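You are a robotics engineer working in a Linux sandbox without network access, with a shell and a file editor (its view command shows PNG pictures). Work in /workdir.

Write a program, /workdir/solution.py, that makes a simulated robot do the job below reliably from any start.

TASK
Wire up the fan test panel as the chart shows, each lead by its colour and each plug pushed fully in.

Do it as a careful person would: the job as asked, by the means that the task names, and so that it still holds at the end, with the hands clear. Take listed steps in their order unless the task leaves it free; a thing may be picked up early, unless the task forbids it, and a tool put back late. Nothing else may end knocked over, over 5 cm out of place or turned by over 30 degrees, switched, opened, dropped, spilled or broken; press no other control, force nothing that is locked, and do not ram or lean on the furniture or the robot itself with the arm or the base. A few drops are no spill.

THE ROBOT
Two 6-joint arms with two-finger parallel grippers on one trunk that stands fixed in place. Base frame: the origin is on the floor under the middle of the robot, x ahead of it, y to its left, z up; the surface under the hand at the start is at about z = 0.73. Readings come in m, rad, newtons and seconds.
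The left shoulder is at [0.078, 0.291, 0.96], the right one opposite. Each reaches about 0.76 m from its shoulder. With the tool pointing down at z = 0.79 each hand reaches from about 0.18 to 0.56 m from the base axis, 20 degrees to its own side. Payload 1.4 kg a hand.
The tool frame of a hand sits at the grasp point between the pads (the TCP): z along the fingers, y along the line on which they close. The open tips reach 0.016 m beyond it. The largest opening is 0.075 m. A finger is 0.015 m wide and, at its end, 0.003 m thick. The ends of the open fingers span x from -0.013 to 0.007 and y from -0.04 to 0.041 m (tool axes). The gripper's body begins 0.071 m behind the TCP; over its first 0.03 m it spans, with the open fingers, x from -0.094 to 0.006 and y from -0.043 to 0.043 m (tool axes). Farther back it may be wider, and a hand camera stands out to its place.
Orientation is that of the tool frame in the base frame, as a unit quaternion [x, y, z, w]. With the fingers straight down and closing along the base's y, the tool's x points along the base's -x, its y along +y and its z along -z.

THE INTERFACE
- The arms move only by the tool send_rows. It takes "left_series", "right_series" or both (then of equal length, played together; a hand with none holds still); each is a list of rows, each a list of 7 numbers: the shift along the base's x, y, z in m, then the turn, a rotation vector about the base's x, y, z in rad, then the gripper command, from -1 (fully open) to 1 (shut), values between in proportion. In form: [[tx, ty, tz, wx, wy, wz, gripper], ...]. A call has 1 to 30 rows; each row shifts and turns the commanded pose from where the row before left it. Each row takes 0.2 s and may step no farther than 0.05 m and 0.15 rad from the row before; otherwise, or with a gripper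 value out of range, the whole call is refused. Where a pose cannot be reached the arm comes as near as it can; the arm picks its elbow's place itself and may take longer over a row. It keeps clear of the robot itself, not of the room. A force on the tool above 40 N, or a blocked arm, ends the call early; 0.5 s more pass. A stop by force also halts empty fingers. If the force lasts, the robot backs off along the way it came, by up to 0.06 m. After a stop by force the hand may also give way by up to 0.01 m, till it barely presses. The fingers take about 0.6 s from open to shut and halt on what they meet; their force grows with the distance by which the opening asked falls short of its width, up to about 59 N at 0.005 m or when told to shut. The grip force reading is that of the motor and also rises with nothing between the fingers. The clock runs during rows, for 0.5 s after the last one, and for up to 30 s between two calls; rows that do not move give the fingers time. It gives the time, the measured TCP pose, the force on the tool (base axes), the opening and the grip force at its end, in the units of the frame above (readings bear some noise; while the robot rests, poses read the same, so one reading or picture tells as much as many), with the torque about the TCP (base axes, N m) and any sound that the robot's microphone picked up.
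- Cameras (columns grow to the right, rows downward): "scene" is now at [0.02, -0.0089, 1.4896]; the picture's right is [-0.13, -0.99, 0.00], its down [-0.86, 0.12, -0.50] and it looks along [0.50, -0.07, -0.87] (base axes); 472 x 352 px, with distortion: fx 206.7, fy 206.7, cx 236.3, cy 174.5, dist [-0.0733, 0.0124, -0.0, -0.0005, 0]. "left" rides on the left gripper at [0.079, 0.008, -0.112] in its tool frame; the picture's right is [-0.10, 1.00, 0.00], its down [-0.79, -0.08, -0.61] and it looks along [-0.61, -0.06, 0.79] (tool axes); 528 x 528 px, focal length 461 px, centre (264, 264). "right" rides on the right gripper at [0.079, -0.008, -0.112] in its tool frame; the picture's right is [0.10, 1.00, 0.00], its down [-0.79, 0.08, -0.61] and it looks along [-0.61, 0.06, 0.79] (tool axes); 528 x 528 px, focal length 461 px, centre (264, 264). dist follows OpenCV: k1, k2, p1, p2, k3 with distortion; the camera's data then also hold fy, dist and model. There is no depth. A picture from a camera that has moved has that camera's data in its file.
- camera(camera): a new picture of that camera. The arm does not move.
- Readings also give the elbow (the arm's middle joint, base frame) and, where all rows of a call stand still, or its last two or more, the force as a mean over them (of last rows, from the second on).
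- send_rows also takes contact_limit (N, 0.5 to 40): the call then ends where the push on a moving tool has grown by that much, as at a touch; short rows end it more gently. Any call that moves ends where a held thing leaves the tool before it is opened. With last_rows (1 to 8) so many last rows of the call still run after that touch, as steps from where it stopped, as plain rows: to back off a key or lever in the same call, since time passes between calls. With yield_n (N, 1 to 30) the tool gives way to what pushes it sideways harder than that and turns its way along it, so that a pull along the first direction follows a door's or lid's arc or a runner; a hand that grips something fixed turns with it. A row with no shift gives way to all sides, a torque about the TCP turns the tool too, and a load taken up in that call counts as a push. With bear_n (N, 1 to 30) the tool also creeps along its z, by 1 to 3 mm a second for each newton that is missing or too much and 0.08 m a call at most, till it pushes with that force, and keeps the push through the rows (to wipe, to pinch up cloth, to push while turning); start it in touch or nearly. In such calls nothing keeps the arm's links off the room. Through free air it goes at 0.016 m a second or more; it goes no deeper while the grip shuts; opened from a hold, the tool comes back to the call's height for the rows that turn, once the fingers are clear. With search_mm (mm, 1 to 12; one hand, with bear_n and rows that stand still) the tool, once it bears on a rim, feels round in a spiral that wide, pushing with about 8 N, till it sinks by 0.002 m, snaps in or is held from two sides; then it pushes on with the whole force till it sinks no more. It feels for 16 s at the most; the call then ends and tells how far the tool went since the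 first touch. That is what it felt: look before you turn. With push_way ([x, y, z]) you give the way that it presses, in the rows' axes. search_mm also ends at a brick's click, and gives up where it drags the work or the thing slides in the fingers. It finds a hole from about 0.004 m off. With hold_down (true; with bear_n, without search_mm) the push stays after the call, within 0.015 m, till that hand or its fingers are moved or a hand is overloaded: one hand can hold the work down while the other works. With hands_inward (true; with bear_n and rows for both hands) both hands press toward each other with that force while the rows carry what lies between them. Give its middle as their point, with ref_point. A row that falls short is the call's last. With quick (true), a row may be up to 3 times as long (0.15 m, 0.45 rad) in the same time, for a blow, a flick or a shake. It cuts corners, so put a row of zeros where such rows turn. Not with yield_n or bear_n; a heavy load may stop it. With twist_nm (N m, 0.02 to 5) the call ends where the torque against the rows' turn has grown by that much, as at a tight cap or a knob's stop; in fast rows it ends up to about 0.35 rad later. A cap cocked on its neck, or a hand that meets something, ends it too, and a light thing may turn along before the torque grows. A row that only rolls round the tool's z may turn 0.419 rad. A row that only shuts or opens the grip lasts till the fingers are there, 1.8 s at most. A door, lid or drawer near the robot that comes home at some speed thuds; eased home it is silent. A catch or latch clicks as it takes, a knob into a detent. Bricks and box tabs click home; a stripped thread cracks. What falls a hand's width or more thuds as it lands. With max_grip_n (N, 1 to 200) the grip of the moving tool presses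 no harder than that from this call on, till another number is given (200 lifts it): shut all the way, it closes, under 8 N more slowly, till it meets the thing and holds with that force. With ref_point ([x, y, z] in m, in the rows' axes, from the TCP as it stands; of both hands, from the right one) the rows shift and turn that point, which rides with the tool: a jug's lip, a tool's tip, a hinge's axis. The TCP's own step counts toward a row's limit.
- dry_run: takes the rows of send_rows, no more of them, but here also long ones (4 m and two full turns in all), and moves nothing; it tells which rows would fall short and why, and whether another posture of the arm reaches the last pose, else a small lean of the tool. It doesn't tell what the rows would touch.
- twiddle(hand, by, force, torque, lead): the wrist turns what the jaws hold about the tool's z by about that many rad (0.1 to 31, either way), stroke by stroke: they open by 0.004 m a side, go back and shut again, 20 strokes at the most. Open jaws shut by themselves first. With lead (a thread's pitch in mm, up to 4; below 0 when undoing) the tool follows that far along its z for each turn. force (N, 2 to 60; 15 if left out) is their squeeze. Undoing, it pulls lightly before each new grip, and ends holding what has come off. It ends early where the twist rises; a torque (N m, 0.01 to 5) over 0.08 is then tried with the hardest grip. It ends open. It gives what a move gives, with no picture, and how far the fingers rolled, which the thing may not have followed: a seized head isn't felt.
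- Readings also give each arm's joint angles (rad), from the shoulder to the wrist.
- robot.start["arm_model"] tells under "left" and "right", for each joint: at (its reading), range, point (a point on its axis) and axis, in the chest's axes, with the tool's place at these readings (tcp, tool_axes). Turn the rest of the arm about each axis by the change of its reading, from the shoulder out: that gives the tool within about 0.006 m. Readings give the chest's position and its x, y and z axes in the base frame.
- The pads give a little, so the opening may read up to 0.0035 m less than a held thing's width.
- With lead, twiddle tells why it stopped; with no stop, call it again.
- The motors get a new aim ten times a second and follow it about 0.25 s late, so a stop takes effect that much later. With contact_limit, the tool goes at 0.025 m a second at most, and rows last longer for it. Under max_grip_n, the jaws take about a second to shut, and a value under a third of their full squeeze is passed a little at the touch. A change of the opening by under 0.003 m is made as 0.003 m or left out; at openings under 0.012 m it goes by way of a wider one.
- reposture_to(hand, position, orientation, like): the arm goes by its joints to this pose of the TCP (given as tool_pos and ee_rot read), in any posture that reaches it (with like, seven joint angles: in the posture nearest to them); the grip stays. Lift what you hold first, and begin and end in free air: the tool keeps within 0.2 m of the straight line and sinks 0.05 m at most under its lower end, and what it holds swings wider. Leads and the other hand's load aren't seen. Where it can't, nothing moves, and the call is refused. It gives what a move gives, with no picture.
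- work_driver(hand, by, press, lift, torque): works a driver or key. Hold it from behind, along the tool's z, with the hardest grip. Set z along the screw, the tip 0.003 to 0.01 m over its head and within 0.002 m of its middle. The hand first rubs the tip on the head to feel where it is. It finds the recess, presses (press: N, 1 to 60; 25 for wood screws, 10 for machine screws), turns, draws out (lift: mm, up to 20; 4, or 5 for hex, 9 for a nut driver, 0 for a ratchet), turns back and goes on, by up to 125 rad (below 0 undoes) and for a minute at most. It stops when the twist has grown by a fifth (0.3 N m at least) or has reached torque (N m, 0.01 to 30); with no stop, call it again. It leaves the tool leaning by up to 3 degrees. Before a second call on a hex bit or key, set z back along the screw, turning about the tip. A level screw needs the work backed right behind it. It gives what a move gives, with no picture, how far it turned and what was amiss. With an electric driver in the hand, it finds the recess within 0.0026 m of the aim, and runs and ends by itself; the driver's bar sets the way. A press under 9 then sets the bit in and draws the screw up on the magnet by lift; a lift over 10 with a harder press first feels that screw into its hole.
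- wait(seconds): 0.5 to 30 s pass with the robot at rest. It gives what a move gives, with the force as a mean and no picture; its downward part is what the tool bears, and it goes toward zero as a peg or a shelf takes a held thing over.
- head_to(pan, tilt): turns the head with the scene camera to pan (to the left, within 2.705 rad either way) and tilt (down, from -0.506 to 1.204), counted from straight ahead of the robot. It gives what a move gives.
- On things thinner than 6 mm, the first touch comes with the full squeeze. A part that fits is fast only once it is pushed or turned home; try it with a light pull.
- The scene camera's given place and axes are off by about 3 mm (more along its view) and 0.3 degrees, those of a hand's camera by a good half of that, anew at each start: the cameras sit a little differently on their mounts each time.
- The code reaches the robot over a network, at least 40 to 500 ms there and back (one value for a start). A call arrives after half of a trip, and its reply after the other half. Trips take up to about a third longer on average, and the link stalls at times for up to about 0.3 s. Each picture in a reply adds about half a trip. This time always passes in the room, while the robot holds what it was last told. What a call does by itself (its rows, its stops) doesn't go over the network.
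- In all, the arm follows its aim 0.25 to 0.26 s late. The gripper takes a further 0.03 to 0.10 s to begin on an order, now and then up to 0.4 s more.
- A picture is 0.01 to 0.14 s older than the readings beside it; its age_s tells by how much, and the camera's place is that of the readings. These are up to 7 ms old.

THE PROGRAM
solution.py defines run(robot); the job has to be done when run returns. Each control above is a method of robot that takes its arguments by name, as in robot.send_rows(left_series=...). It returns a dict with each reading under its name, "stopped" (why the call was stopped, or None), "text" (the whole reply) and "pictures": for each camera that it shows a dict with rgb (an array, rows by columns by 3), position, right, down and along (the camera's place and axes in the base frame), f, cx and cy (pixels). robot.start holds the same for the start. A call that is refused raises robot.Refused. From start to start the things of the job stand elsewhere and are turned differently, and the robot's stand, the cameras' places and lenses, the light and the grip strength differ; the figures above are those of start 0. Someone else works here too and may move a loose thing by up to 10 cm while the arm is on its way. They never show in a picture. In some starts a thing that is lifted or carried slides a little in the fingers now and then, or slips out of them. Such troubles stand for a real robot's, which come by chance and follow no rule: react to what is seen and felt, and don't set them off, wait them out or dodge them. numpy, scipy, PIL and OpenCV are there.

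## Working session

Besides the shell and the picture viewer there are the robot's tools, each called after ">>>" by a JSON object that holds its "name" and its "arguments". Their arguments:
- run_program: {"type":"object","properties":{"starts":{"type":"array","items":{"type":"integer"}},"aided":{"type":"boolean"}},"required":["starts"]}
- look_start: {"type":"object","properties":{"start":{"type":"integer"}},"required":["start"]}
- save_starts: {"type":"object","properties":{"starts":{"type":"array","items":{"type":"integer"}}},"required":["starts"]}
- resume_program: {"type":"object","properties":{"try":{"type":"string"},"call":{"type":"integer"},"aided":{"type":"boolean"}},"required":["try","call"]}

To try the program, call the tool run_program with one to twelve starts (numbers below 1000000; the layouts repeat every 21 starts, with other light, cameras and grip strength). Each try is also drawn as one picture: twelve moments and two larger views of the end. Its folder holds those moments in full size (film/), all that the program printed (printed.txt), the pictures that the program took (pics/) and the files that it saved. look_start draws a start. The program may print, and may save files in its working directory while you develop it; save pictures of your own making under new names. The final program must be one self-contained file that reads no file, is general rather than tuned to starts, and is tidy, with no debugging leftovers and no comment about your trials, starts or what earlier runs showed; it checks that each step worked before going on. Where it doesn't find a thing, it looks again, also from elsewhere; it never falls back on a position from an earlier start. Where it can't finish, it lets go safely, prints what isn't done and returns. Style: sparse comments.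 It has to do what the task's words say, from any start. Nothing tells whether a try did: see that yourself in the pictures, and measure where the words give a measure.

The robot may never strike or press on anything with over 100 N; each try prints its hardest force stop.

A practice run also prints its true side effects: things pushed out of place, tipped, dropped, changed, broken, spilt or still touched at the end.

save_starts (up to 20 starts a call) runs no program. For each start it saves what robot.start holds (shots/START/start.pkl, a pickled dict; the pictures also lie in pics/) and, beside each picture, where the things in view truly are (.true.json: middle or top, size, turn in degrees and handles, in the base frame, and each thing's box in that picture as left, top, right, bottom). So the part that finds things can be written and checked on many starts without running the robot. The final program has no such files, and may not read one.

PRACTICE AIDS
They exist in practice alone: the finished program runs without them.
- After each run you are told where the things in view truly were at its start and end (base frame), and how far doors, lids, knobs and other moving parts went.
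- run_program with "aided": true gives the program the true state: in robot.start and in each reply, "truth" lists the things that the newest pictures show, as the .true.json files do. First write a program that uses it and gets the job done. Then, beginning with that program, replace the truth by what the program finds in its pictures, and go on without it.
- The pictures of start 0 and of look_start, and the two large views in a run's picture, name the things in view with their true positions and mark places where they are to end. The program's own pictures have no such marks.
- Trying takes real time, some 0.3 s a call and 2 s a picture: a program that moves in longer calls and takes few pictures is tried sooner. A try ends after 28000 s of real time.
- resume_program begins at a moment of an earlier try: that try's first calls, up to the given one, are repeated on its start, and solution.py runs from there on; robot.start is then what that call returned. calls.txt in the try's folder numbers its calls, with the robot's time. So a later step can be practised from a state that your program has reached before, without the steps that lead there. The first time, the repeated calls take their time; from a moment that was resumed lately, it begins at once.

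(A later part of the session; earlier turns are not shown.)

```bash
def locate_panel(view):
    """Place and yaw of the panel in the base frame from a head picture, and how well they fit."""
    step = 0.002
    xs, ys = np.arange(0.3, 0.85, step), np.arange(-0.8, 0.8, step)
    grid = np.stack(np.broadcast_arrays(xs[:, None], ys[None], TABLE_Z + SOCKET_Z), -1)
    light = np.log(view.warp(grid, view.grey) + 5)
    spots = np.clip(gaussian_filter(light, (1.5, 6)) - gaussian_filter(light, 1.5), -0.12, 0.12)
    smooth = gaussian_filter(light, (2, 4))

    def shifted(image, dx, dy):
        return np.roll(image, (-round(dx / step), -round(dy / step)), (0, 1))

    dots = spots - (shifted(spots, 0, 0.02) + shifted(spots, 0, -0.02)) / 2
    rims = sum(np.clip(shifted(smooth, a, 0) - shifted(smooth, b, 0), -0.3, 0.3)
               for a, b in ((0.05, 0.028), (-0.014, -0.032)))
    cue, best = dots + 0.1 * rims, (-1,)
    for yaw in np.radians(np.arange(-12, 12.1)):
        score = sum(shifted(cue, -y * np.sin(yaw), y * np.cos(yaw)) for y in SOCKET_Y) / len(SOCKET_Y)
        i, j = np.unravel_index(score.argmax(), score.shape)
        if score[i, j] > best[0]:
            best = score[i, j], np.array([xs[i], ys[j], TABLE_Z]), yaw
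    return best


def match_sockets(view):
    """Pairs dark discs with sockets when the camera's pose is still far off."""
    ys, zs = np.arange(-0.42, 0.42, 0.001), np.arange(-0.04, 0.12, 0.001)
    flat = view.sample(on_face(ys[None], zs[:, None]))
    seen = cv2.erode(np.isfinite(flat).astype(np.uint8), np.ones((19, 19)))[11:-11, 11:-11] > 0
    flat = np.log(np.nan_to_num(flat, nan=1) + 5).astype(np.float32)
    r = np.hypot(*np.mgrid[-11:12, -11:12])
    ring, area = np.clip(r - 7, 0, 1).astype(np.float32), (r < 11.5).astype(np.float32)
    fit = np.nan_to_num(cv2.matchTemplate(flat, ring, cv2.TM_CCOEFF_NORMED, mask=area), posinf=0, neginf=0)
    kernel = ring * area / (ring * area).sum() - (1 - ring) / (1 - ring).sum()
    fit[~seen | (cv2.filter2D(flat, -1, kernel)[11:-11, 11:-11] < 0.25)] = 0
    rows, columns = np.nonzero((fit == maximum_filter(fit, 15)) & (fit > 0.72))
    discs = ys[columns + 11] + 1j * (zs[rows + 11] - SOCKET_Z)
    options = {}
    for (i, j), (a, b) in itertools.product(itertools.combinations(range(len(discs)), 2),
                                            itertools.permutations(range(len(NAMES)), 2)):
        scale, offset = (SOCKET_Y[a] - SOCKET_Y[b]) / (discs[i] - discs[j]), abs(SOCKET_Y[a] - discs[i])
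        if abs(abs(scale) - 1) > 0.18 or abs(np.angle(scale)) > 0.22 or offset > 0.08:
            continue
        mapped = (discs - discs[i]) * scale + SOCKET_Y[a]
        apart = abs(mapped[:, None] - SOCKET_Y)
        near = apart.min(1) < 0.004
        score = near.sum() - (~near & (abs(mapped.imag) < 0.004)).sum() - offset / 0.08
        key = tuple(np.nonzero(near)[0]), tuple(apart.argmin(1)[near])
        options[key] = max(score, options.get(key, -9))
    if not options:
        return None
    found, sockets = max(options, key=options.get)
    pairs = dict(zip(found, sockets))
    rivals = [s for key, s in options.items() if any(pairs.get(i, k) != k for i, k in zip(*key))]
    if len(found) < 4 or options[found, sockets] - max(rivals, default=-9) < 0.6:
        return None
    discs = discs[list(found)]
    return on_face(SOCKET_Y[list(sockets)], SOCKET_Z), view.project(on_face(discs.real, discs.imag + SOCKET_Z))


def peak(profiles, k):
    """Sub-sample place of the extreme at index k of each row."""
    i = np.arange(len(k))
    a, b, c = profiles[i, k - 1], profiles[i, k], profiles[i, k + 1]
    bend = a - 2 * b + c
    return k + np.clip((a - c) / np.where(abs(bend) > 1e-9, 2 * bend, np.inf), -1, 1)


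def empty_sockets(view, span):
    """The sockets that show as a full dark disc, with the pixel of its middle."""
    angles = np.linspace(0, 2 * np.pi, 32, endpoint=False)
    radii = np.arange(SOCKET_R - 0.0025, SOCKET_R + span + 0.002, 0.0002)
    basis, found = np.c_[np.cos(angles), np.sin(angles), np.ones(32)], {}
    for k, y in enumerate(SOCKET_Y):
        rays = view.sample(on_face(y + np.outer(basis[:, 0], radii), SOCKET_Z + np.outer(basis[:, 1], radii)))
        good = np.isfinite(rays).all(1) & (rays[:, -1] > 1.3 * rays[:, 0])
        if good.sum() < 25:
            continue
        slope = gaussian_filter1d(np.nan_to_num(rays), 2, axis=1, order=1, mode='nearest')
        rim = radii[0] + 0.0002 * peak(slope, slope[:, 1:-1].argmax(1) + 1)
        for limit in (0.0012, 0.0006, 0.0004):
            circle = np.linalg.lstsq(basis[good], rim[good], rcond=None)[0]
            good &= abs(basis @ circle - rim) < limit
        if good.sum() >= 25 and abs(circle[2] - SOCKET_R) < 0.0006:
            found[k] = view.project(on_face(y + circle[0], SOCKET_Z + circle[1]))
    return found


def frame_lines(view, span):
    """Points of the printed frames, the pixels where they show and the normals there."""
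    marks = []
    for a, b in GROUPS:
        left, right = SOCKET_Y[a] + FRAME_SIDE, SOCKET_Y[b] - FRAME_SIDE
        marks += [(0, y, z, 0, 0, 1) for y in np.arange(right + 0.006, left - 0.004, 0.008)
                  for z in (FRAME_TOP, FRAME_BOTTOM)]
        marks += [(0, y, z, 0, 1, 0) for z in np.arange(FRAME_BOTTOM + 0.006, FRAME_TOP - 0.004, 0.008)
                  for y in (left, right)]
    marks = np.array(marks)
    marks = marks[np.isfinite(view.sample(marks[:, :3]))]
    points, normals = marks[:, :3], marks[:, 3:]
    along, offsets = np.cross(normals, X), np.arange(-span - 0.0018, span + 0.0019, 0.0002)
    profiles = view.sample(points[:, None, None] + normals[:, None, None] * offsets[:, None, None]
                           + along[:, None, None] * np.linspace(-0.003, 0.003, 7)[:, None]).mean(2)
    light = np.log(gaussian_filter1d(np.nan_to_num(profiles), 1.5, axis=1) + 5)
    depth = np.minimum(light[:, :-16], light[:, 16:]) - light[:, 8:-8]
    k, i = depth[:, 1:-1].argmax(1) + 9, np.arange(len(points))
    good = np.isfinite(profiles).all(1) & (depth[i, k - 8] > 0.08)
    for _ in range(2):
        k = k + np.argmin([light[i, k - 1], light[i, k], light[i, k + 1]], 0) - 1
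    shown = points + normals * (offsets[0] + 0.0002 * peak(light, k))[:, None]
    uv = view.project(shown)
    tangent = unit(view.project(shown + along * 0.001) - uv)
    return points[good], uv[good], (tangent[:, ::-1] * [-1, 1])[good]


class Lettering:
    """The panel's print, learnt from early pictures; it still shows when the sockets are taken."""
    STEP = 0.0005

    def __init__(self):
        self.ys = np.arange(-0.35, 0.35, self.STEP)
        self.zs = np.arange(-0.01, 0.11, self.STEP)
        self.ink = np.zeros((len(self.zs), len(self.ys)), np.float32)
        self.quality = np.zeros_like(self.ink)

    def flatten(self, view):
        corners = np.array([[0, 0], [0, 527], [527, 0], [527, 527]], float)
        grid = on_face(self.ys[None], self.zs[:, None])
        seen = view.warp(grid, view.free) > 0.99
        light = np.log(view.warp(grid, view.grey) + 5)
        light[~seen] = np.median(light[seen]) if seen.any() else 0
        paper = cv2.morphologyEx(cv2.GaussianBlur(light, (0, 0), 1), cv2.MORPH_CLOSE, np.ones((15, 15)))
        return np.clip(paper - light, -0.1, 0.8), seen

    def learn(self, view):
        ink, seen = self.flatten(view)
        distance = np.linalg.norm(on_face(self.ys, 0.065) - view.p, axis=1)
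        quality = (cv2.erode(seen.astype(np.uint8), np.ones((9, 9))) * (-view.p[0] / distance ** 2)).astype(np.float32)
        better = quality > self.quality
        self.ink[better], self.quality[better] = ink[better], quality[better]

    def match(self, view, span):
        """Points of the print and the pixels where they show."""
        ink, seen = self.flatten(view)
        reach, half, points, shown = round(span / self.STEP) + 1, 13, [], []
        for z, y in itertools.product((0.0565, 0.074), np.arange(-0.325, 0.326, 0.01)):
            i, j = round((z - self.zs[0]) / self.STEP), round((y - self.ys[0]) / self.STEP)
            patch = np.s_[i - half:i + half + 1, j - half:j + half + 1]
            if not seen[patch].all() or not self.quality[patch].all():
                continue
            if (self.ink[patch] > 0.3).mean() < 0.15 or j < half + reach or j + half + reach >= len(self.ys):
                continue
            window = ink[i - half - reach:i + half + reach + 1, j - half - reach:j + half + reach + 1]
            fit = cv2.matchTemplate(window, self.ink[patch], cv2.TM_CCOEFF_NORMED)
            a, b = np.unravel_index(fit.argmax(), fit.shape)
            if fit[a, b] > 0.8 and 0 < a < 2 * reach and 0 < b < 2 * reach:
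                dz, dy = peak(np.array([fit[:, b], fit[a]]), np.array([a, b])) - reach
                points.append([0, self.ys[j], self.zs[i]])
                shown.append([0, self.ys[j] + dy * self.STEP, self.zs[i] + dz * self.STEP])
        return np.reshape(points, (-1, 3)), view.project(np.reshape(shown, (-1, 3)))


def register(view, prior, lettering):
    """Corrects a hand view's pose by the panel's face. Gives the shift and its covariance, or None."""
    start = view.p, view.R, view.tool

    def solve(points, pixels, noise, lines):
        view.p, view.R, view.tool = start
        allowed = np.r_[points, lines[0]]

        def residuals(shift):
            p, R = view.moved(shift)
            local = (allowed - p) @ R
            uv = local[:, :2] / local[:, 2:] * view.f + view.centre
            return np.r_[(uv[:len(points)] - pixels).ravel(), ((uv[len(points):] - lines[1]) * lines[2]).sum(1)]

        noise = np.r_[np.repeat(noise, 2), np.full(len(lines[0]), 0.35)]
        shift, cov, weights = robust_fit(residuals, noise, prior, steps=10)
        view.move(shift)
        return shift, cov, weights

    def give_up():
        view.p, view.R, view.tool = start

    if np.sqrt(np.trace(prior[3:, 3:])) > 0.03:
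        pairs = match_sockets(view)
        if pairs is None:
            return None
        solve(*pairs, np.full(len(pairs[0]), 1.5), (np.zeros((0, 3)), np.zeros((0, 2)), np.zeros((0, 2))))
    for span in (0.006, 0.002, 0.001):
        discs, (letters, shown) = empty_sockets(view, min(span, 0.003)), lettering.match(view, span)
        lines = frame_lines(view, min(span, 0.004))
        if len(lines[0]) + 4 * len(discs) + 2 * len(letters) < 16:
            return give_up()
        points = np.r_[on_face(SOCKET_Y[list(discs)], SOCKET_Z), letters]
        pixels = np.r_[np.reshape(list(discs.values()), (-1, 2)), shown]
        shift, cov, weights = solve(points, pixels, np.r_[[0.15] * len(discs), [0.4] * len(letters)], lines)
    if (weights > 0.5).mean() < 0.7 or shift @ np.linalg.solve(prior, shift) > 250:
        return give_up()
    view.registered, view.empty = True, set(discs)
    return shift, cov


def locate_fingers(shots, mount):
    """Where a hand camera truly sits on its gripper, from the fingers' outlines."""
    position, R = mount
    stations = np.concatenate([np.linspace(FINGER[2], FINGER[3], 14)[1:-1], np.linspace(FINGER[4], FINGER[5], 6)[1:-1],
                               [(FINGER[3] + FINGER[4]) / 2] * 5])
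    ahead = np.repeat([FINGER[3] - FINGER[2], FINGER[5] - FINGER[4], FINGER[4] - FINGER[3]], [12, 4, 5], 0)
    shifts = np.stack(np.meshgrid(*[np.arange(-0.005, 0.0051, 0.00025)] * 3), -1).reshape(-1, 3)
    local = shifts @ R
    shifts = shifts[abs(local[:, 2]) < 0.004]
    score = -(shifts ** 2).sum(1) / 0.0015 ** 2 * 0.02
    for picture, width in shots:
        view = View(picture, position, R)
        light = gaussian_filter(np.log(view.grey + 10), 1.0)
        slope = np.stack(np.gradient(light)[::-1], -1)
        for sign in (-1, 1):
            use = np.r_[np.ones(12), np.full(4, width > 0.03), np.ones(5)] > 0
            points = ((stations + Y * width / 2) * [1, sign, 1])[use]
            tangent = unit(view.project(points + (ahead * [1, sign, 1])[use] * 0.01) - view.project(points))
            outward = tangent[:, ::-1] * [1, -1] * -sign
            uv = np.round(view.project(points - shifts[:, None])).astype(int)
            score += np.clip((slope[uv[..., 1], uv[..., 0]] * outward).sum(-1), -0.05, 0.2).sum(1)
    weight = np.exp((score - score.max()) / 0.2)
    return position + weight @ shifts / weight.sum(), R


EOF
cat > c_plugs.py <<'EOF'
def colour_evidence(view):
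    """For each lead colour, how much each pixel looks like it (0 to 1), judged against the table."""
    if view.evidence is None:
        xs, ys = np.arange(-0.3, -0.02, 0.004), np.arange(-0.5, 0.5, 0.004)
        grid = np.stack(np.broadcast_arrays(xs[:, None], ys[None], 0.0), -1)
        uv = view.project(grid)
        table = view.at(uv[view.at(uv, view.free) > 0.99], view.rgb)
        if len(table) < 30:
            table = view.rgb[view.free > 0]
        rgb = view.rgb if view.dist is not None else cv2.GaussianBlur(view.rgb, (0, 0), 0.7)
        ratio = np.log((rgb + 8) / (np.median(table, 0) + 8)).astype(np.float32)
        a, b = ratio[..., 0] - ratio[..., 1], (ratio[..., 0] + ratio[..., 1]) / 2 - ratio[..., 2]
        chroma, hue, light = np.hypot(a, b), np.degrees(np.arctan2(b, a)), ratio.mean(2)
        view.evidence = {}
        for colour, own in HUES.items():
            off = abs((hue - own + 180) % 360 - 180)
            width = 35 if colour in ('green', 'blue') else 16
            full = 0.55 if colour in ('green', 'blue') else 0.8
            view.evidence[colour] = np.clip((chroma - 0.1) / (full - 0.1), 0, 1) * np.clip((width - off) / 6, 0, 1)
        small = cv2.resize(light, None, fx=0.25, fy=0.25, interpolation=cv2.INTER_AREA)
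        usable = cv2.resize(view.free, small.shape[::-1], interpolation=cv2.INTER_AREA) > 0.99
        small = np.clip(np.where(usable, small, 0) * 100 + 128, 0, 255).astype(np.uint8)
        size = 5 if view.dist is not None else 2 * int(np.clip(3.5 / view.p[2], 8, 24)) + 1
        ground = (cv2.resize(cv2.medianBlur(small, size), light.shape[::-1]).astype(np.float32) - 128) / 100
        plain = np.clip((0.35 - chroma) / 0.15, 0, 1)
        view.evidence['black'] = plain * np.clip((ground - light - 0.25) / 0.35, 0, 1)
        view.evidence['white'] = plain * np.clip((light - ground - 0.08) / 0.2, 0, 1)
        view.light, view.chroma = light, np.stack([a, b], -1)
    return view.evidence


class Plug:
    def __init__(self, colour, shoulder, way, score=0.0):
        self.colour, self.shoulder, self.way, self.score = colour, shoulder, way, score

    @property
    def yaw(self):
        return float(np.arctan2(self.way[1], self.way[0]))

    @property
    def middle(self):
        return self.shoulder - self.way * BARREL / 2


def plug_templates(step):
    """Kernels for the barrel, its flanks, its tail and the room ahead of it, at every 10 degrees."""
    reach = int(0.046 / step)
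    dx, dy = np.mgrid[-reach:reach + 1, -reach:reach + 1] * step
    for yaw in np.radians(np.arange(-180, 180, 10)):
        s, t = dx * np.cos(yaw) + dy * np.sin(yaw), abs(dy * np.cos(yaw) - dx * np.sin(yaw))
        parts = [(abs(s) < 0.013) & (t < 0.0055), (abs(s) < 0.02) & (t > 0.0115) & (t < 0.017),
                 (s < -0.02) & (s > -0.042) & (t < 0.003), (s > 0.026) & (s < 0.042) & (t < 0.004)]
        yield yaw, [(part / part.sum()).astype(np.float32) for part in parts]


def find_plugs(view, colour, around=None, reach=0.1, least=0.4):
    """Plugs of that colour that lie on the table, best first."""
    step = 0.002
    low, high = np.array([-0.42, -0.72]), np.array([0.2, 0.72])
    if around is not None:
        low, high = around[:2] - reach - 0.05, around[:2] + reach + 0.05
    xs, ys = np.arange(low[0], high[0], step), np.arange(low[1], high[1], step)
    grid = np.stack(np.broadcast_arrays(xs[:, None], ys[None], RADIUS), -1)
    clear = (grid[..., 0] < -0.004) | (abs(grid[..., 1]) > PANEL_HALF + 0.004)
    seen = (view.warp(grid, view.free) * clear).astype(np.float32)
    flat = view.warp(grid, colour_evidence(view)[colour].astype(np.float32)) * seen
    best, way = np.zeros_like(flat), np.zeros_like(flat)
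    for yaw, (barrel, flanks, tail, ahead) in plug_templates(step):
        score = cv2.filter2D(flat, -1, 0.85 * barrel - 0.8 * flanks + 0.25 * tail - 0.3 * ahead)
        way[score > best] = yaw
        best = np.maximum(best, score)
    rows, columns = np.nonzero((best == maximum_filter(best, 9)) & (best > least))
    plugs = []
    for i, j in sorted(zip(rows, columns), key=lambda ij: -best[ij]):
        plug = Plug(colour, grid[i, j] + heading(way[i, j]) * BARREL / 2, heading(way[i, j]), float(best[i, j]))
        if all(norm(plug.middle - other.middle) > 0.016 for other in plugs):
            plugs.append(plug)
    return plugs


def plug_outline(view, shoulder, way):
    """Points (along the plug, across it, up) on its outline in this view, with their normals."""
    across = unit(np.cross(Z, way))
    axes = np.array([way, across, np.cross(way, across)])
    angles = np.linspace(0, 2 * np.pi, 40, endpoint=False)

    def hull(rings):
        points = np.concatenate([np.c_[np.full(40, s), r * np.cos(angles), r * np.sin(angles)] for s, r in rings])
        uv = view.project(shoulder + points @ axes).astype(np.float32)
        order = cv2.convexHull(uv, returnPoints=False)[:, 0]
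        return points[order], uv[order]

    barrel = hull([(0, RADIUS - 0.0005), (-0.0005, RADIUS), (0.0005 - BARREL, RADIUS), (-BARREL, RADIUS - 0.0005)])
    relief = hull([(-BARREL, 0.0043), (-BARREL - RELIEF, 0.0027)])
    cord = hull([(-BARREL - RELIEF, 0.0024), (-BARREL - RELIEF - 0.02, 0.0045)])
    pin = hull([(0, 0.0022), (PIN, 0.0022)])
    points, normals = [], []
    for (corners, uv), others in ((barrel, (relief, cord, pin)), (relief, (barrel, cord))):
        corners, uv = np.r_[corners, corners[:1]], np.r_[uv, uv[:1]]
        length = np.r_[0, np.cumsum(np.linalg.norm(np.diff(uv, axis=0), axis=1))]
        for s in np.arange(0, length[-1], max(2.0, length[-1] / 90)):
            k = np.searchsorted(length, s, 'right') - 1
            t = (s - length[k]) / (length[k + 1] - length[k])
            pixel = (uv[k] + t * (uv[k + 1] - uv[k])).tolist()
            if all(cv2.pointPolygonTest(other[1], pixel, True) < -1 for other in others):
                points.append(corners[k] + t * (corners[k + 1] - corners[k]))
                normal = unit(uv[k + 1] - uv[k])[::-1] * [1, -1]
                normals.append(normal * np.sign(normal @ (pixel - uv.mean(0))))
    return np.reshape(points, (-1, 3)), np.reshape(normals, (-1, 2))


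def plug_points(points, shoulder, way):
    across = unit(np.cross(Z, way))
    return shoulder + points @ np.array([way, across, np.cross(way, across)])


def plug_edges(view, colour, uv, normals, span):
    """Along each normal, the offset at which the plug's colour ends, and whether it clearly does."""
    offsets = np.arange(-span - 3, span + 3.01, 0.5)
    line = uv[:, None] + normals[:, None] * offsets[:, None]
    evidence = colour_evidence(view)[colour]
    own = view.at(line, evidence)
    slope = np.linalg.norm(gaussian_filter1d(view.at(line, view.rgb), 1.6, axis=1, order=1), axis=2)
    drop = own[:, :-10] - own[:, 10:]
    merit = (np.clip(drop, 0, 1) * np.sqrt(slope[:, 5:-5]) * np.exp(-0.3 * (offsets[5:-5] / span) ** 2))[:, 1:-1]
    k, i = merit.argmax(1) + 6, np.arange(len(uv))
    good = (drop[i, k - 5] > 0.3) & (view.at(uv, view.free) > 0.99)
    for _ in range(2):
        k = k + np.argmax([slope[i, k - 1], slope[i, k], slope[i, k + 1]], 0) - 1
    return offsets[0] + 0.5 * peak(slope, k), good


def fit_plug(view, plug, spread, spans=(8, 4, 2)):
    """Fits the plug's outline. Spread: the prior's deviations along, across, up, in yaw and in pitch."""
    across = unit(np.cross(Z, plug.way))
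    axes = np.array([plug.way, across, np.cross(plug.way, across)])

    def pose(x):
        way = unit(plug.way + x[3:] @ axes[1:])
        return plug.middle + x[:3] @ axes + way * BARREL / 2, way

    x, score = np.zeros(5), 0.0
    for span in spans:
        points, normals = plug_outline(view, *pose(x))
        uv = view.project(plug_points(points, *pose(x)))
        offset, good = plug_edges(view, plug.colour, uv, normals, span)
        if good.sum() < 10:
            return None
        edges = uv + normals * offset[:, None]
        x, cov, weights = robust_fit(
            lambda x: ((view.project(plug_points(points, *pose(x))) - edges) * normals).sum(1)[good],
            np.full(good.sum(), 0.6), np.diag(np.square(spread)), steps=7)
        score = (weights > 0.5).sum() / max(20, (view.at(uv, view.free) > 0.99).sum())
    fitted = Plug(plug.colour, *pose(x), score)
    fitted.doubt = np.sqrt(np.diag(cov))
    return fitted


EOF
cat > d_arm.py <<'EOF'
class Arm:
    """One arm, steered by where its tool truly is in the panel's frame."""

    def __init__(self, robot, side):
        self.robot, self.side = robot, side
        self.sign = 1 if side == 'left' else -1
        self.chain = Chain(robot.start['arm_model'][side], np.array(robot.start['chest position']))
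        self.mount = np.array(MOUNT[side][0]), turn(MOUNT[side][1])
        self.calibration = None
        self.read(robot.start)
        self.aim = self.q
        self.grip = GAP

    def read(self, reply):
        q = np.array(reply[self.side + '_joint angles'])[JOINTS]
        tcp, _, jac, _ = self.chain.forward(q)
        error = np.array(reply[self.side + '_tool_pos']) - tcp
        self.q = q + jac[:3].T @ np.linalg.solve(jac[:3] @ jac[:3].T + 0.02 * np.eye(3), error)
        self.width = reply[self.side + '_gripper_width']
        self.force = np.array(reply[self.side + '_force'])

    @property
    def pose(self):
        return self.calibration.pose(self.side, self.q, self.aim - self.q)

    def solve(self, p, R, seed=None, margin=0.04):
        """Joint readings for a true pose; None if it is out of reach."""
        q = self.calibration.joints(self.side, p, R, self.q if seed is None else seed, np.zeros(6))
        if q is None or (q < self.chain.range[:, 0] + margin).any() or (q > self.chain.range[:, 1] - margin).any():
            return None
        return q if q[2] > 0.3 else None

    def lead(self, p, R, before):
        """The aim that brings the tool to rest at a pose, leading each joint by its stiction."""
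        q = self.calibration.joints(self.side, p, R, before, np.zeros(6))
        if q is None:
            raise OutOfReach
        lag = STICTION * np.tanh((q - before) / 0.004)
        q = self.calibration.joints(self.side, p, R, q, lag)
        if q is None:
            raise OutOfReach
        return q, q + lag

    def rows_to(self, aim, grip, step=0.045, least=1):
        (p0, R0), (p1, R1) = self.chain.forward(self.aim)[:2], self.chain.forward(aim)[:2]
        shift, spin = p1 - p0, rotvec(R1 @ R0.T)
        count = int(np.ceil(max(least, norm(shift) / step, norm(spin) / 0.14)))
        self.aim, self.grip = aim, grip
        return [[*(shift / count).tolist(), *(spin / count).tolist(), 1 - 2 * grip / GAP] for _ in range(count)]

    def still(self, count):
        return [[0.0] * 6 + [1 - 2 * self.grip / GAP] for _ in range(count)]

    def send(self, rows, **options):
        for k in range(0, len(rows), 30):
            reply = self.robot.send_rows(**{self.side + '_series': rows[k:k + 30]}, **options)
            self.read(reply)
            if reply['stopped']:
                self.aim = self.q
                break
        return reply

    def rows(self, *poses, grip=None, step=0.045):
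        rows, q = [], self.q
        for p, R in poses:
            q, aim = self.lead(p, R, q)
            rows += self.rows_to(aim, self.grip if grip is None else grip, step)
        return rows

    def move(self, *poses, grip=None, step=0.045, settle=0, **options):
        return self.send(self.rows(*poses, grip=grip, step=step) + self.still(settle), **options)

    def set_grip(self, grip):
        self.grip = grip
        return self.send(self.still(1))

    def look(self, lettering):
        picture = self.robot.camera(camera=self.side)['pictures'][self.side]
        read = View(picture)
        R = Rotation.from_matrix(read.R @ turn(MOUNT[self.side][1]).T).as_matrix()
        q = self.chain.inverse(read.p - R @ MOUNT[self.side][0], R, self.q)
        self.q = self.q if q is None else q
        prior = self.calibration.expect(self.side, self.q, self.aim - self.q)
        p, R = self.pose
        view = View(picture, p + R @ self.mount[0], R @ self.mount[1])
        view.tool, view.picture = (p, R), picture
        view.mask_fingers(self.width)
        result = register(view, prior, lettering)
        if result:
            self.calibration.update(*result)
        view.shift = result and result[0]
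        return view


class OutOfReach(Exception):
    pass


EOF
cd ..; cat > t1.py <<'EOF'
import pickle,sys,time
exec(''.join(open(f'src/{n}.py').read() for n in ('a_base','b_panel','c_plugs','d_arm')))
np.set_printoptions(suppress=True,linewidth=200,precision=2)
class Fake: pass
def draw(v,pl,im,col):
    pts,n=plug_outline(v,pl.shoulder,pl.way)
    for u in v.project(plug_points(pts,pl.shoulder,pl.way)): cv2.circle(im,tuple(np.round((527.5-u)*2-.5).astype(int).tolist()),1,col,-1)
out=[]
for s in (0,2,10):
    log=pickle.load(open(f'runs/004_start{s}/log.pkl','rb'))
    rb=Fake(); rb.start=log[0][1]
    arms={h:Arm(rb,h) for h in ('left','right')}; let=Lettering()
    for h,a in arms.items():
        P=[l[2]['pictures'][h] for l in log if l[0]=='cam' and l[1]==h]
        t=time.time(); m=locate_fingers([(P[0],.075),(P[1],0.0)],a.mount); m2=locate_fingers([(rb.start['pictures'][h],.075),(P[2],0.0)],a.mount); print(h,(m[0]-a.mount[0])*1000,(m2[0]-a.mount[0])*1000,time.time()-t); a.mount=m
    n=0
    for l in log:
        if l[0]=='go':
            for h,(p,R) in l[1].items(): arms[h].read(l[2]); arms[h].aim=arms[h].chain.inverse(p,R,arms[h].q)
        if l[0]=='cam':
            h=l[1]
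            if h=='scene':
                sc,O,yaw=locate_panel(View(l[2]['pictures'][h])); print(sc,O,yaw)
                cal=Calibration({h:a.chain for h,a in arms.items()},O,yaw)
                for a in arms.values(): a.calibration=cal
                continue
            rb.camera=lambda camera:l[2]; t=time.time()
            v=arms[h].look(let); n+=1
            print(h[0],v.registered,None if v.shift is None else np.r_[v.shift[:3]*1000,np.degrees(v.shift[3:])],'%.2f'%(time.time()-t))
            if v.registered and len(v.empty)>=4 and n<13: let.learn(v)
            if n in (6,7):
                im=cv2.resize(v.rgb[::-1,::-1,::-1].astype(np.uint8),None,fx=2,fy=2,interpolation=cv2.INTER_CUBIC)
                e=cv2.Canny(cv2.resize(v.fingers[::-1,::-1]*255,None,fx=2,fy=2),50,100)>0; im[e]=(0,255,0); t=time.time()
                for c in COLOURS:
                    for pl in find_plugs(v,c,around=v.tool[0]+v.tool[1][:,2]*.1,reach=.2):
                        f=fit_plug(v,pl,[.01,.005,.001,.2,.02])
                        if f: print('   ',c,'%.2f %.2f'%(pl.score,f.score),(cal.to_base(f.middle,np.eye(3))[0])*1000,np.degrees(f.yaw).round(1)); draw(v,f,im,(255,0,255))
                print(time.time()-t); out.append(im[256:])
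    print(cal.x[:4])
cv2.imwrite('v/a.png',cv2.resize(np.vstack([np.hstack(out[i:i+2]) for i in (0,2,4)]),None,fx=.75,fy=.75,interpolation=cv2.INTER_AREA))
cv2.imwrite('v/b.png',255-np.clip(let.ink[::-1,::-1]*300,0,255))
EOF
python3 t1.py
```

```text
left [ 0.09  0.16 -0.09] [-0.11  0.41  0.2 ] 0.9845750331878662
right [-2.06 -2.15  2.32] [-2.13 -2.1   2.39] 0.8533520698547363
0.27227208 [0.56 0.   0.73] 0.0
l True [ 3.34 -1.36  6.08 -2.31 -3.5   0.49] 0.17
r True [ 8.27 -0.78  0.01  0.52 -0.51  0.74] 0.17
l True [-0.29 -1.72 -3.4   0.55 -0.11  0.1 ] 0.15
r True [ 0.44 -1.92  1.67 -0.41  0.07 -0.03] 0.16
l True [ 0.74  1.56 -0.68 -0.02  0.02  0.13] 0.14
r True [ 1.84 -0.17  1.17  0.14 -0.18 -0.05] 0.14
    blue 1.03 0.99 [ 413.02 -283.66  738.17] 10.3
    blue 0.76 0.51 [ 387.69 -221.39  738.94] -169.5
    black 0.77 0.26 [ 542.84 -329.72  736.59] -98.4
    black 0.75 0.71 [ 555.07 -148.18  737.07] -78.2
    black 0.62 0.26 [ 552.91 -241.42  737.1 ] 80.9
    black 0.59 0.42 [ 547.   -115.48  736.1 ] 89.9
    white 0.99 0.94 [ 414.5  -171.71  739.15] 34.5
    white 0.90 0.45 [ 406.1  -173.75  737.66] -160.9
    white 0.83 0.95 [ 427.37 -102.14  738.22] 29.4
1.5864160060882568
l True [ 0.26 -1.26 -0.57 -0.02 -0.09  0.03] 0.15
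    red 1.08 1.00 [482.7  311.28 738.77] 16.4
    red 1.05 1.00 [475.51 257.43 736.74] -22.8
    red 0.83 0.36 [402.44 294.34 736.26] 163.8
    red 0.69 0.25 [430.65 289.14 736.86] 138.4
    yellow 1.07 0.96 [608.47 388.42 737.72] 32.2
    yellow 1.01 0.96 [608.45 388.23 738.15] -147.8
    yellow 0.74 0.53 [463.6  398.52 737.76] -160.7
    yellow 0.72 0.41 [518.3  419.74 738.22] 28.9
    yellow 0.71 0.40 [539.33 432.4  737.92] 32.2
    yellow 0.62 0.39 [528.73 347.52 737.94] -152.8
    yellow 0.50 0.42 [414.07 310.67 737.81] -29.8
    green 1.04 1.00 [502.19 166.63 737.52] -20.1
    green 1.04 1.00 [476.18 118.28 738.07] -20.2
    green 0.59 0.29 [422.55 134.11 737.57] 165.4
    green 0.57 0.35 [345.82 245.98 737.44] 150.1
    green 0.57 0.20 [449.36 182.76 736.87] -32.0
    black 0.89 0.47 [556.36 218.6  736.39] 81.5
    black 0.71 0.57 [608.83 372.63 737.62] 27.7
    black 0.65 0.48 [562.78 282.84 737.36] -71.1
    black 0.63 0.35 [558.6   79.85 737.57] -79.4
    black 0.53 0.29 [559.76 144.27 737.28] 79.3
    white 0.42 0.13 [493.57 145.66 737.47] -17.1
1.7751498222351074
r True [-0.16 -0.19 -0.9   0.02  0.13  0.03] 0.13
l True [-0.35 -1.62  1.01 -0.13 -0.16 -0.11] 0.14
r True [ 0.25  0.27 -0.11  0.08 -0.15  0.02] 0.17
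l True [-2.09 -1.   -0.3   0.11 -0.05 -0.27] 0.14
r True [ 0.08 -1.03 -0.36 -0.16  0.15  0.  ] 0.15
l True [ 1.1   0.76 -0.36 -0.19 -0.    0.12] 0.15
r True [-0.1   0.97  0.28  0.09  0.    0.06] 0.15
l True [-0.04  0.09 -0.01 -0.02  0.02  0.01] 0.14
r True [ 0.06 -0.52 -0.24  0.04  0.03 -0.06] 0.15
l True [ 0.26  0.33 -0.22  0.01  0.03  0.04] 0.15
r True [-0.29 -0.02  0.06 -0.1   0.02  0.03] 0.15
l True [-0.14  0.08  0.04 -0.02  0.01  0.04] 0.15
r True [ 0.03  0.53 -0.14  0.02 -0.01  0.08] 0.15
l True [-0.88  1.83 -0.83  0.16  0.1   0.12] 0.17
l True [-3.34  1.39 -0.71  0.04 -0.15  0.17] 0.15
l True [-3.6   5.43  1.9   0.15 -0.03  0.14] 0.15
r True [-1.22 -1.9  -0.95 -0.29  0.16  0.06] 0.16
r True [-2.15 -0.49 -0.99 -0.18 -0.04 -0.04] 0.14
r True [-0.76 -0.94 -0.77 -0.26 -0.11 -0.07] 0.16
[ 0.56 -0.01  0.73 -0.01]
left [0.72 1.   1.7 ] [0.7  1.01 1.74] 0.9567437171936035
right [-1.95 -0.77  2.54] [-2.02 -0.88  2.55] 0.9135398864746094
0.2681014 [ 0.55 -0.    0.73] 0.0
l True [-3.48  0.31 -1.51  2.39  0.51 -1.41] 0.19
r True [-3.65  2.79  7.23  2.98 -4.04 -5.09] 0.17
l True [ 2.11  0.4   0.6  -0.02  0.26  0.07] 0.15
r True [-1.19  1.96 -5.2  -0.59 -0.19  0.04] 0.16
l True [ 0.58 -0.88  0.72 -0.19 -0.07  0.03] 0.13
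r True [ 0.65 -3.81 -1.5   0.2  -0.09  0.04] 0.15
    blue 1.07 1.00 [ 448.92 -261.39  738.46] 30.0
    blue 1.05 1.00 [ 415.19 -204.11  738.74] 30.8
    black 0.83 0.27 [ 553.4  -317.56  735.69] -95.1
    black 0.77 0.23 [ 561.51 -273.44  736.36] 75.3
    black 0.74 0.39 [ 560.21 -194.99  736.51] -79.8
    black 0.67 0.33 [ 546.67 -140.18  736.66] 98.3
    white 1.06 0.93 [490.06 -97.44 736.91] 4.7
    white 0.88 0.45 [471.49 -93.32 736.42] 167.2
1.5715107917785645
l True [ 1.04 -0.19  0.04  0.01 -0.01  0.06] 0.15
    red 1.09 1.00 [444.21 224.38 738.06] -2.4
    red 1.08 1.00 [448.74 291.92 737.17] -1.6
    red 0.73 0.53 [348.91 304.84 736.77] 157.0
    red 0.69 0.25 [373.79 221.38 736.17] -170.9
    yellow 0.83 0.45 [447.43 396.08 737.61] 139.5
    yellow 0.80 0.74 [474.93 451.82 738.6 ] 166.2
    yellow 0.78 0.99 [459.91 393.29 735.69] -12.9
    green 0.67 0.86 [401.9  142.22 739.59] -11.6
    black 0.94 0.50 [545.24 230.18 736.11] 91.5
    black 0.82 0.52 [551.54 289.86 736.86] -71.4
    black 0.79 0.34 [554.    99.63 737.02] -76.2
    black 0.78 0.33 [550.44 192.18 736.81] -78.2
    black 0.75 0.37 [548.52 328.26 737.  ] 81.7
    black 0.64 0.23 [553.41 138.37 736.67] -77.6
2.059337854385376
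r True [ 0.77  1.02 -0.98 -0.09 -0.17  0.04] 0.17
l True [ 0.4  -0.91 -1.07 -0.   -0.03  0.11] 0.18
r True [-0.14  1.38  1.14  0.   -0.17  0.15] 0.20
l True [ 0.22  1.4   0.38  0.17  0.13 -0.03] 0.18
r True [-0.26 -0.39 -0.64 -0.08  0.04 -0.02] 0.17
l True [ 0.14 -0.51  0.03 -0.1   0.02 -0.04] 0.14
r True [-0.06  1.08  0.19  0.07 -0.05  0.12] 0.15
l True [-0.09  0.03  0.25 -0.   -0.02 -0.  ] 0.14
r True [ 0.06 -0.35 -0.17 -0.01 -0.01 -0.03] 0.15
l True [ 0.16  0.62 -0.25  0.07  0.04  0.06] 0.14
r True [-0.11 -0.05  0.08 -0.01 -0.01  0.02] 0.15
l True [-0.33 -1.08 -0.01  0.02  0.01 -0.09] 0.14
r True [ 0.23 -0.19 -0.17 -0.01 -0.    0.03] 0.15
l True [ 2.32  2.47 -0.74  0.41  0.1   0.13] 0.16
l True [ 1.25  1.7  -0.68  0.37  0.04  0.02] 0.15
l True [ 0.66  0.88 -0.46  0.25 -0.12  0.06] 0.16
r True [ 0.73 -1.66 -1.13 -0.29 -0.13 -0.04] 0.16
r False None 0.06
r False None 0.15
[0.56 0.01 0.73 0.02]
left [ 0.83  0.98 -1.6 ] [ 0.58  1.17 -1.43] 1.3175022602081299
right [-1.55  0.5   1.77] [-1.48  0.66  1.8 ] 1.2224104404449463
0.27073425 [0.5  0.05 0.73] 0.0
l True [-6.16  1.18  1.6  -0.69 -0.99  1.35] 0.18
r True [-1.11 -1.22 -7.45 -1.83  2.71  0.2 ] 0.18
l True [ 0.18 -0.76 -2.54  0.69 -0.17  0.08] 0.16
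r True [ 0.79 -2.6   4.15 -0.37 -0.01  0.2 ] 0.16
l True [ 1.16  1.74 -0.46 -0.35 -0.1  -0.  ] 0.17
r True [ 1.07  1.25  1.02  0.23 -0.04 -0.06] 0.13
    orange 1.05 0.98 [ 529.22 -348.79  738.7 ] 5.6
    orange 0.61 0.26 [ 421.29 -349.91  735.62] 173.0
    orange 0.59 0.23 [ 477.3  -357.6   735.78] -4.1
    orange 0.44 0.34 [ 463.96 -418.12  735.75] 179.7
    blue 1.07 0.92 [ 393.98 -212.91  736.54] -5.3
    blue 0.90 0.91 [ 400.73 -145.97  736.44] -7.6
    black 0.78 0.28 [409.81 -73.21 736.57] -95.5
    black 0.44 0.26 [ 401.89 -100.61  736.64] -107.6
2.005938768386841
l True [ 0.18 -0.9  -0.35  0.13 -0.12  0.11] 0.20
    red 1.07 1.00 [402.2  302.83 738.67] 36.9
    red 1.03 1.00 [440.57 248.87 737.73] 36.0
    red 0.52 0.37 [387.69 204.77 736.93] -140.6
    yellow 0.76 0.98 [425.9  365.09 738.41] -13.3
    green 1.06 1.00 [416.62 177.16 736.98] 9.1
    green 0.84 0.73 [421.09 111.07 737.93] -175.5
    black 0.79 0.39 [557.26 412.95 735.52] -126.0
    black 0.79 0.24 [498.61 372.49 735.92] 80.5
    black 0.55 0.30 [482.29  75.56 735.85] -105.2
    black 0.55 0.45 [499.52 221.75 736.59] 77.2
    black 0.44 0.26 [484.8  161.31 735.84] 102.2
    white 0.62 0.21 [426.33 330.61 735.8 ] 174.3
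    white 0.49 0.24 [436.56 324.28 737.51] -17.6
    white 0.41 0.09 [443.   310.87 737.21] -45.7
2.1541619300842285
r True [ 1.25  0.21 -0.07 -0.04  0.12  0.02] 0.13
l True [-0.23 -1.05  1.73  0.04 -0.22 -0.06] 0.14
r True [ 0.49  1.44 -0.46  0.14 -0.17  0.08] 0.13
l True [-0.85  0.36 -0.48  0.14 -0.    0.04] 0.14
r True [ 0.15 -1.22 -0.09 -0.14  0.2   0.11] 0.15
l True [-0.17 -0.57 -0.08 -0.03  0.   -0.06] 0.14
r True [0.05 0.68 0.35 0.09 0.02 0.03] 0.15
l True [-0.02 -0.43  0.12 -0.06 -0.01 -0.  ] 0.14
r True [-0.07  0.42 -0.08  0.    0.01  0.03] 0.14
l True [ 0.11  0.8  -0.24  0.08 -0.01  0.02] 0.14
r True [ 0.05 -0.35 -0.   -0.04  0.01 -0.03] 0.14
l True [-0.13  0.23  0.2  -0.04 -0.04  0.06] 0.13
r True [-0.33  1.12 -0.04 -0.02  0.    0.12] 0.13
l True [-0.11  0.97 -1.75  0.53 -0.1  -0.08] 0.16
l True [-0.78  1.88 -2.18  0.31 -0.21 -0.04] 0.15
l True [-0.35 -0.14 -2.07  0.49 -0.24  0.11] 0.17
r True [ 1.14 -2.89 -0.28 -0.32 -0.06 -0.02] 0.16
r True [-0.51 -4.26 -2.05 -0.67  0.11 -0.04] 0.14
r True [ 1.69 -0.13  0.81 -0.07 -0.42 -0.03] 0.17
[ 0.5   0.04  0.73 -0.03][ WARN:0@31.171] global loadsave.cpp:1063 imwrite_ Unsupported depth image for selected encoder is fallbacked to CV_8U.
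```

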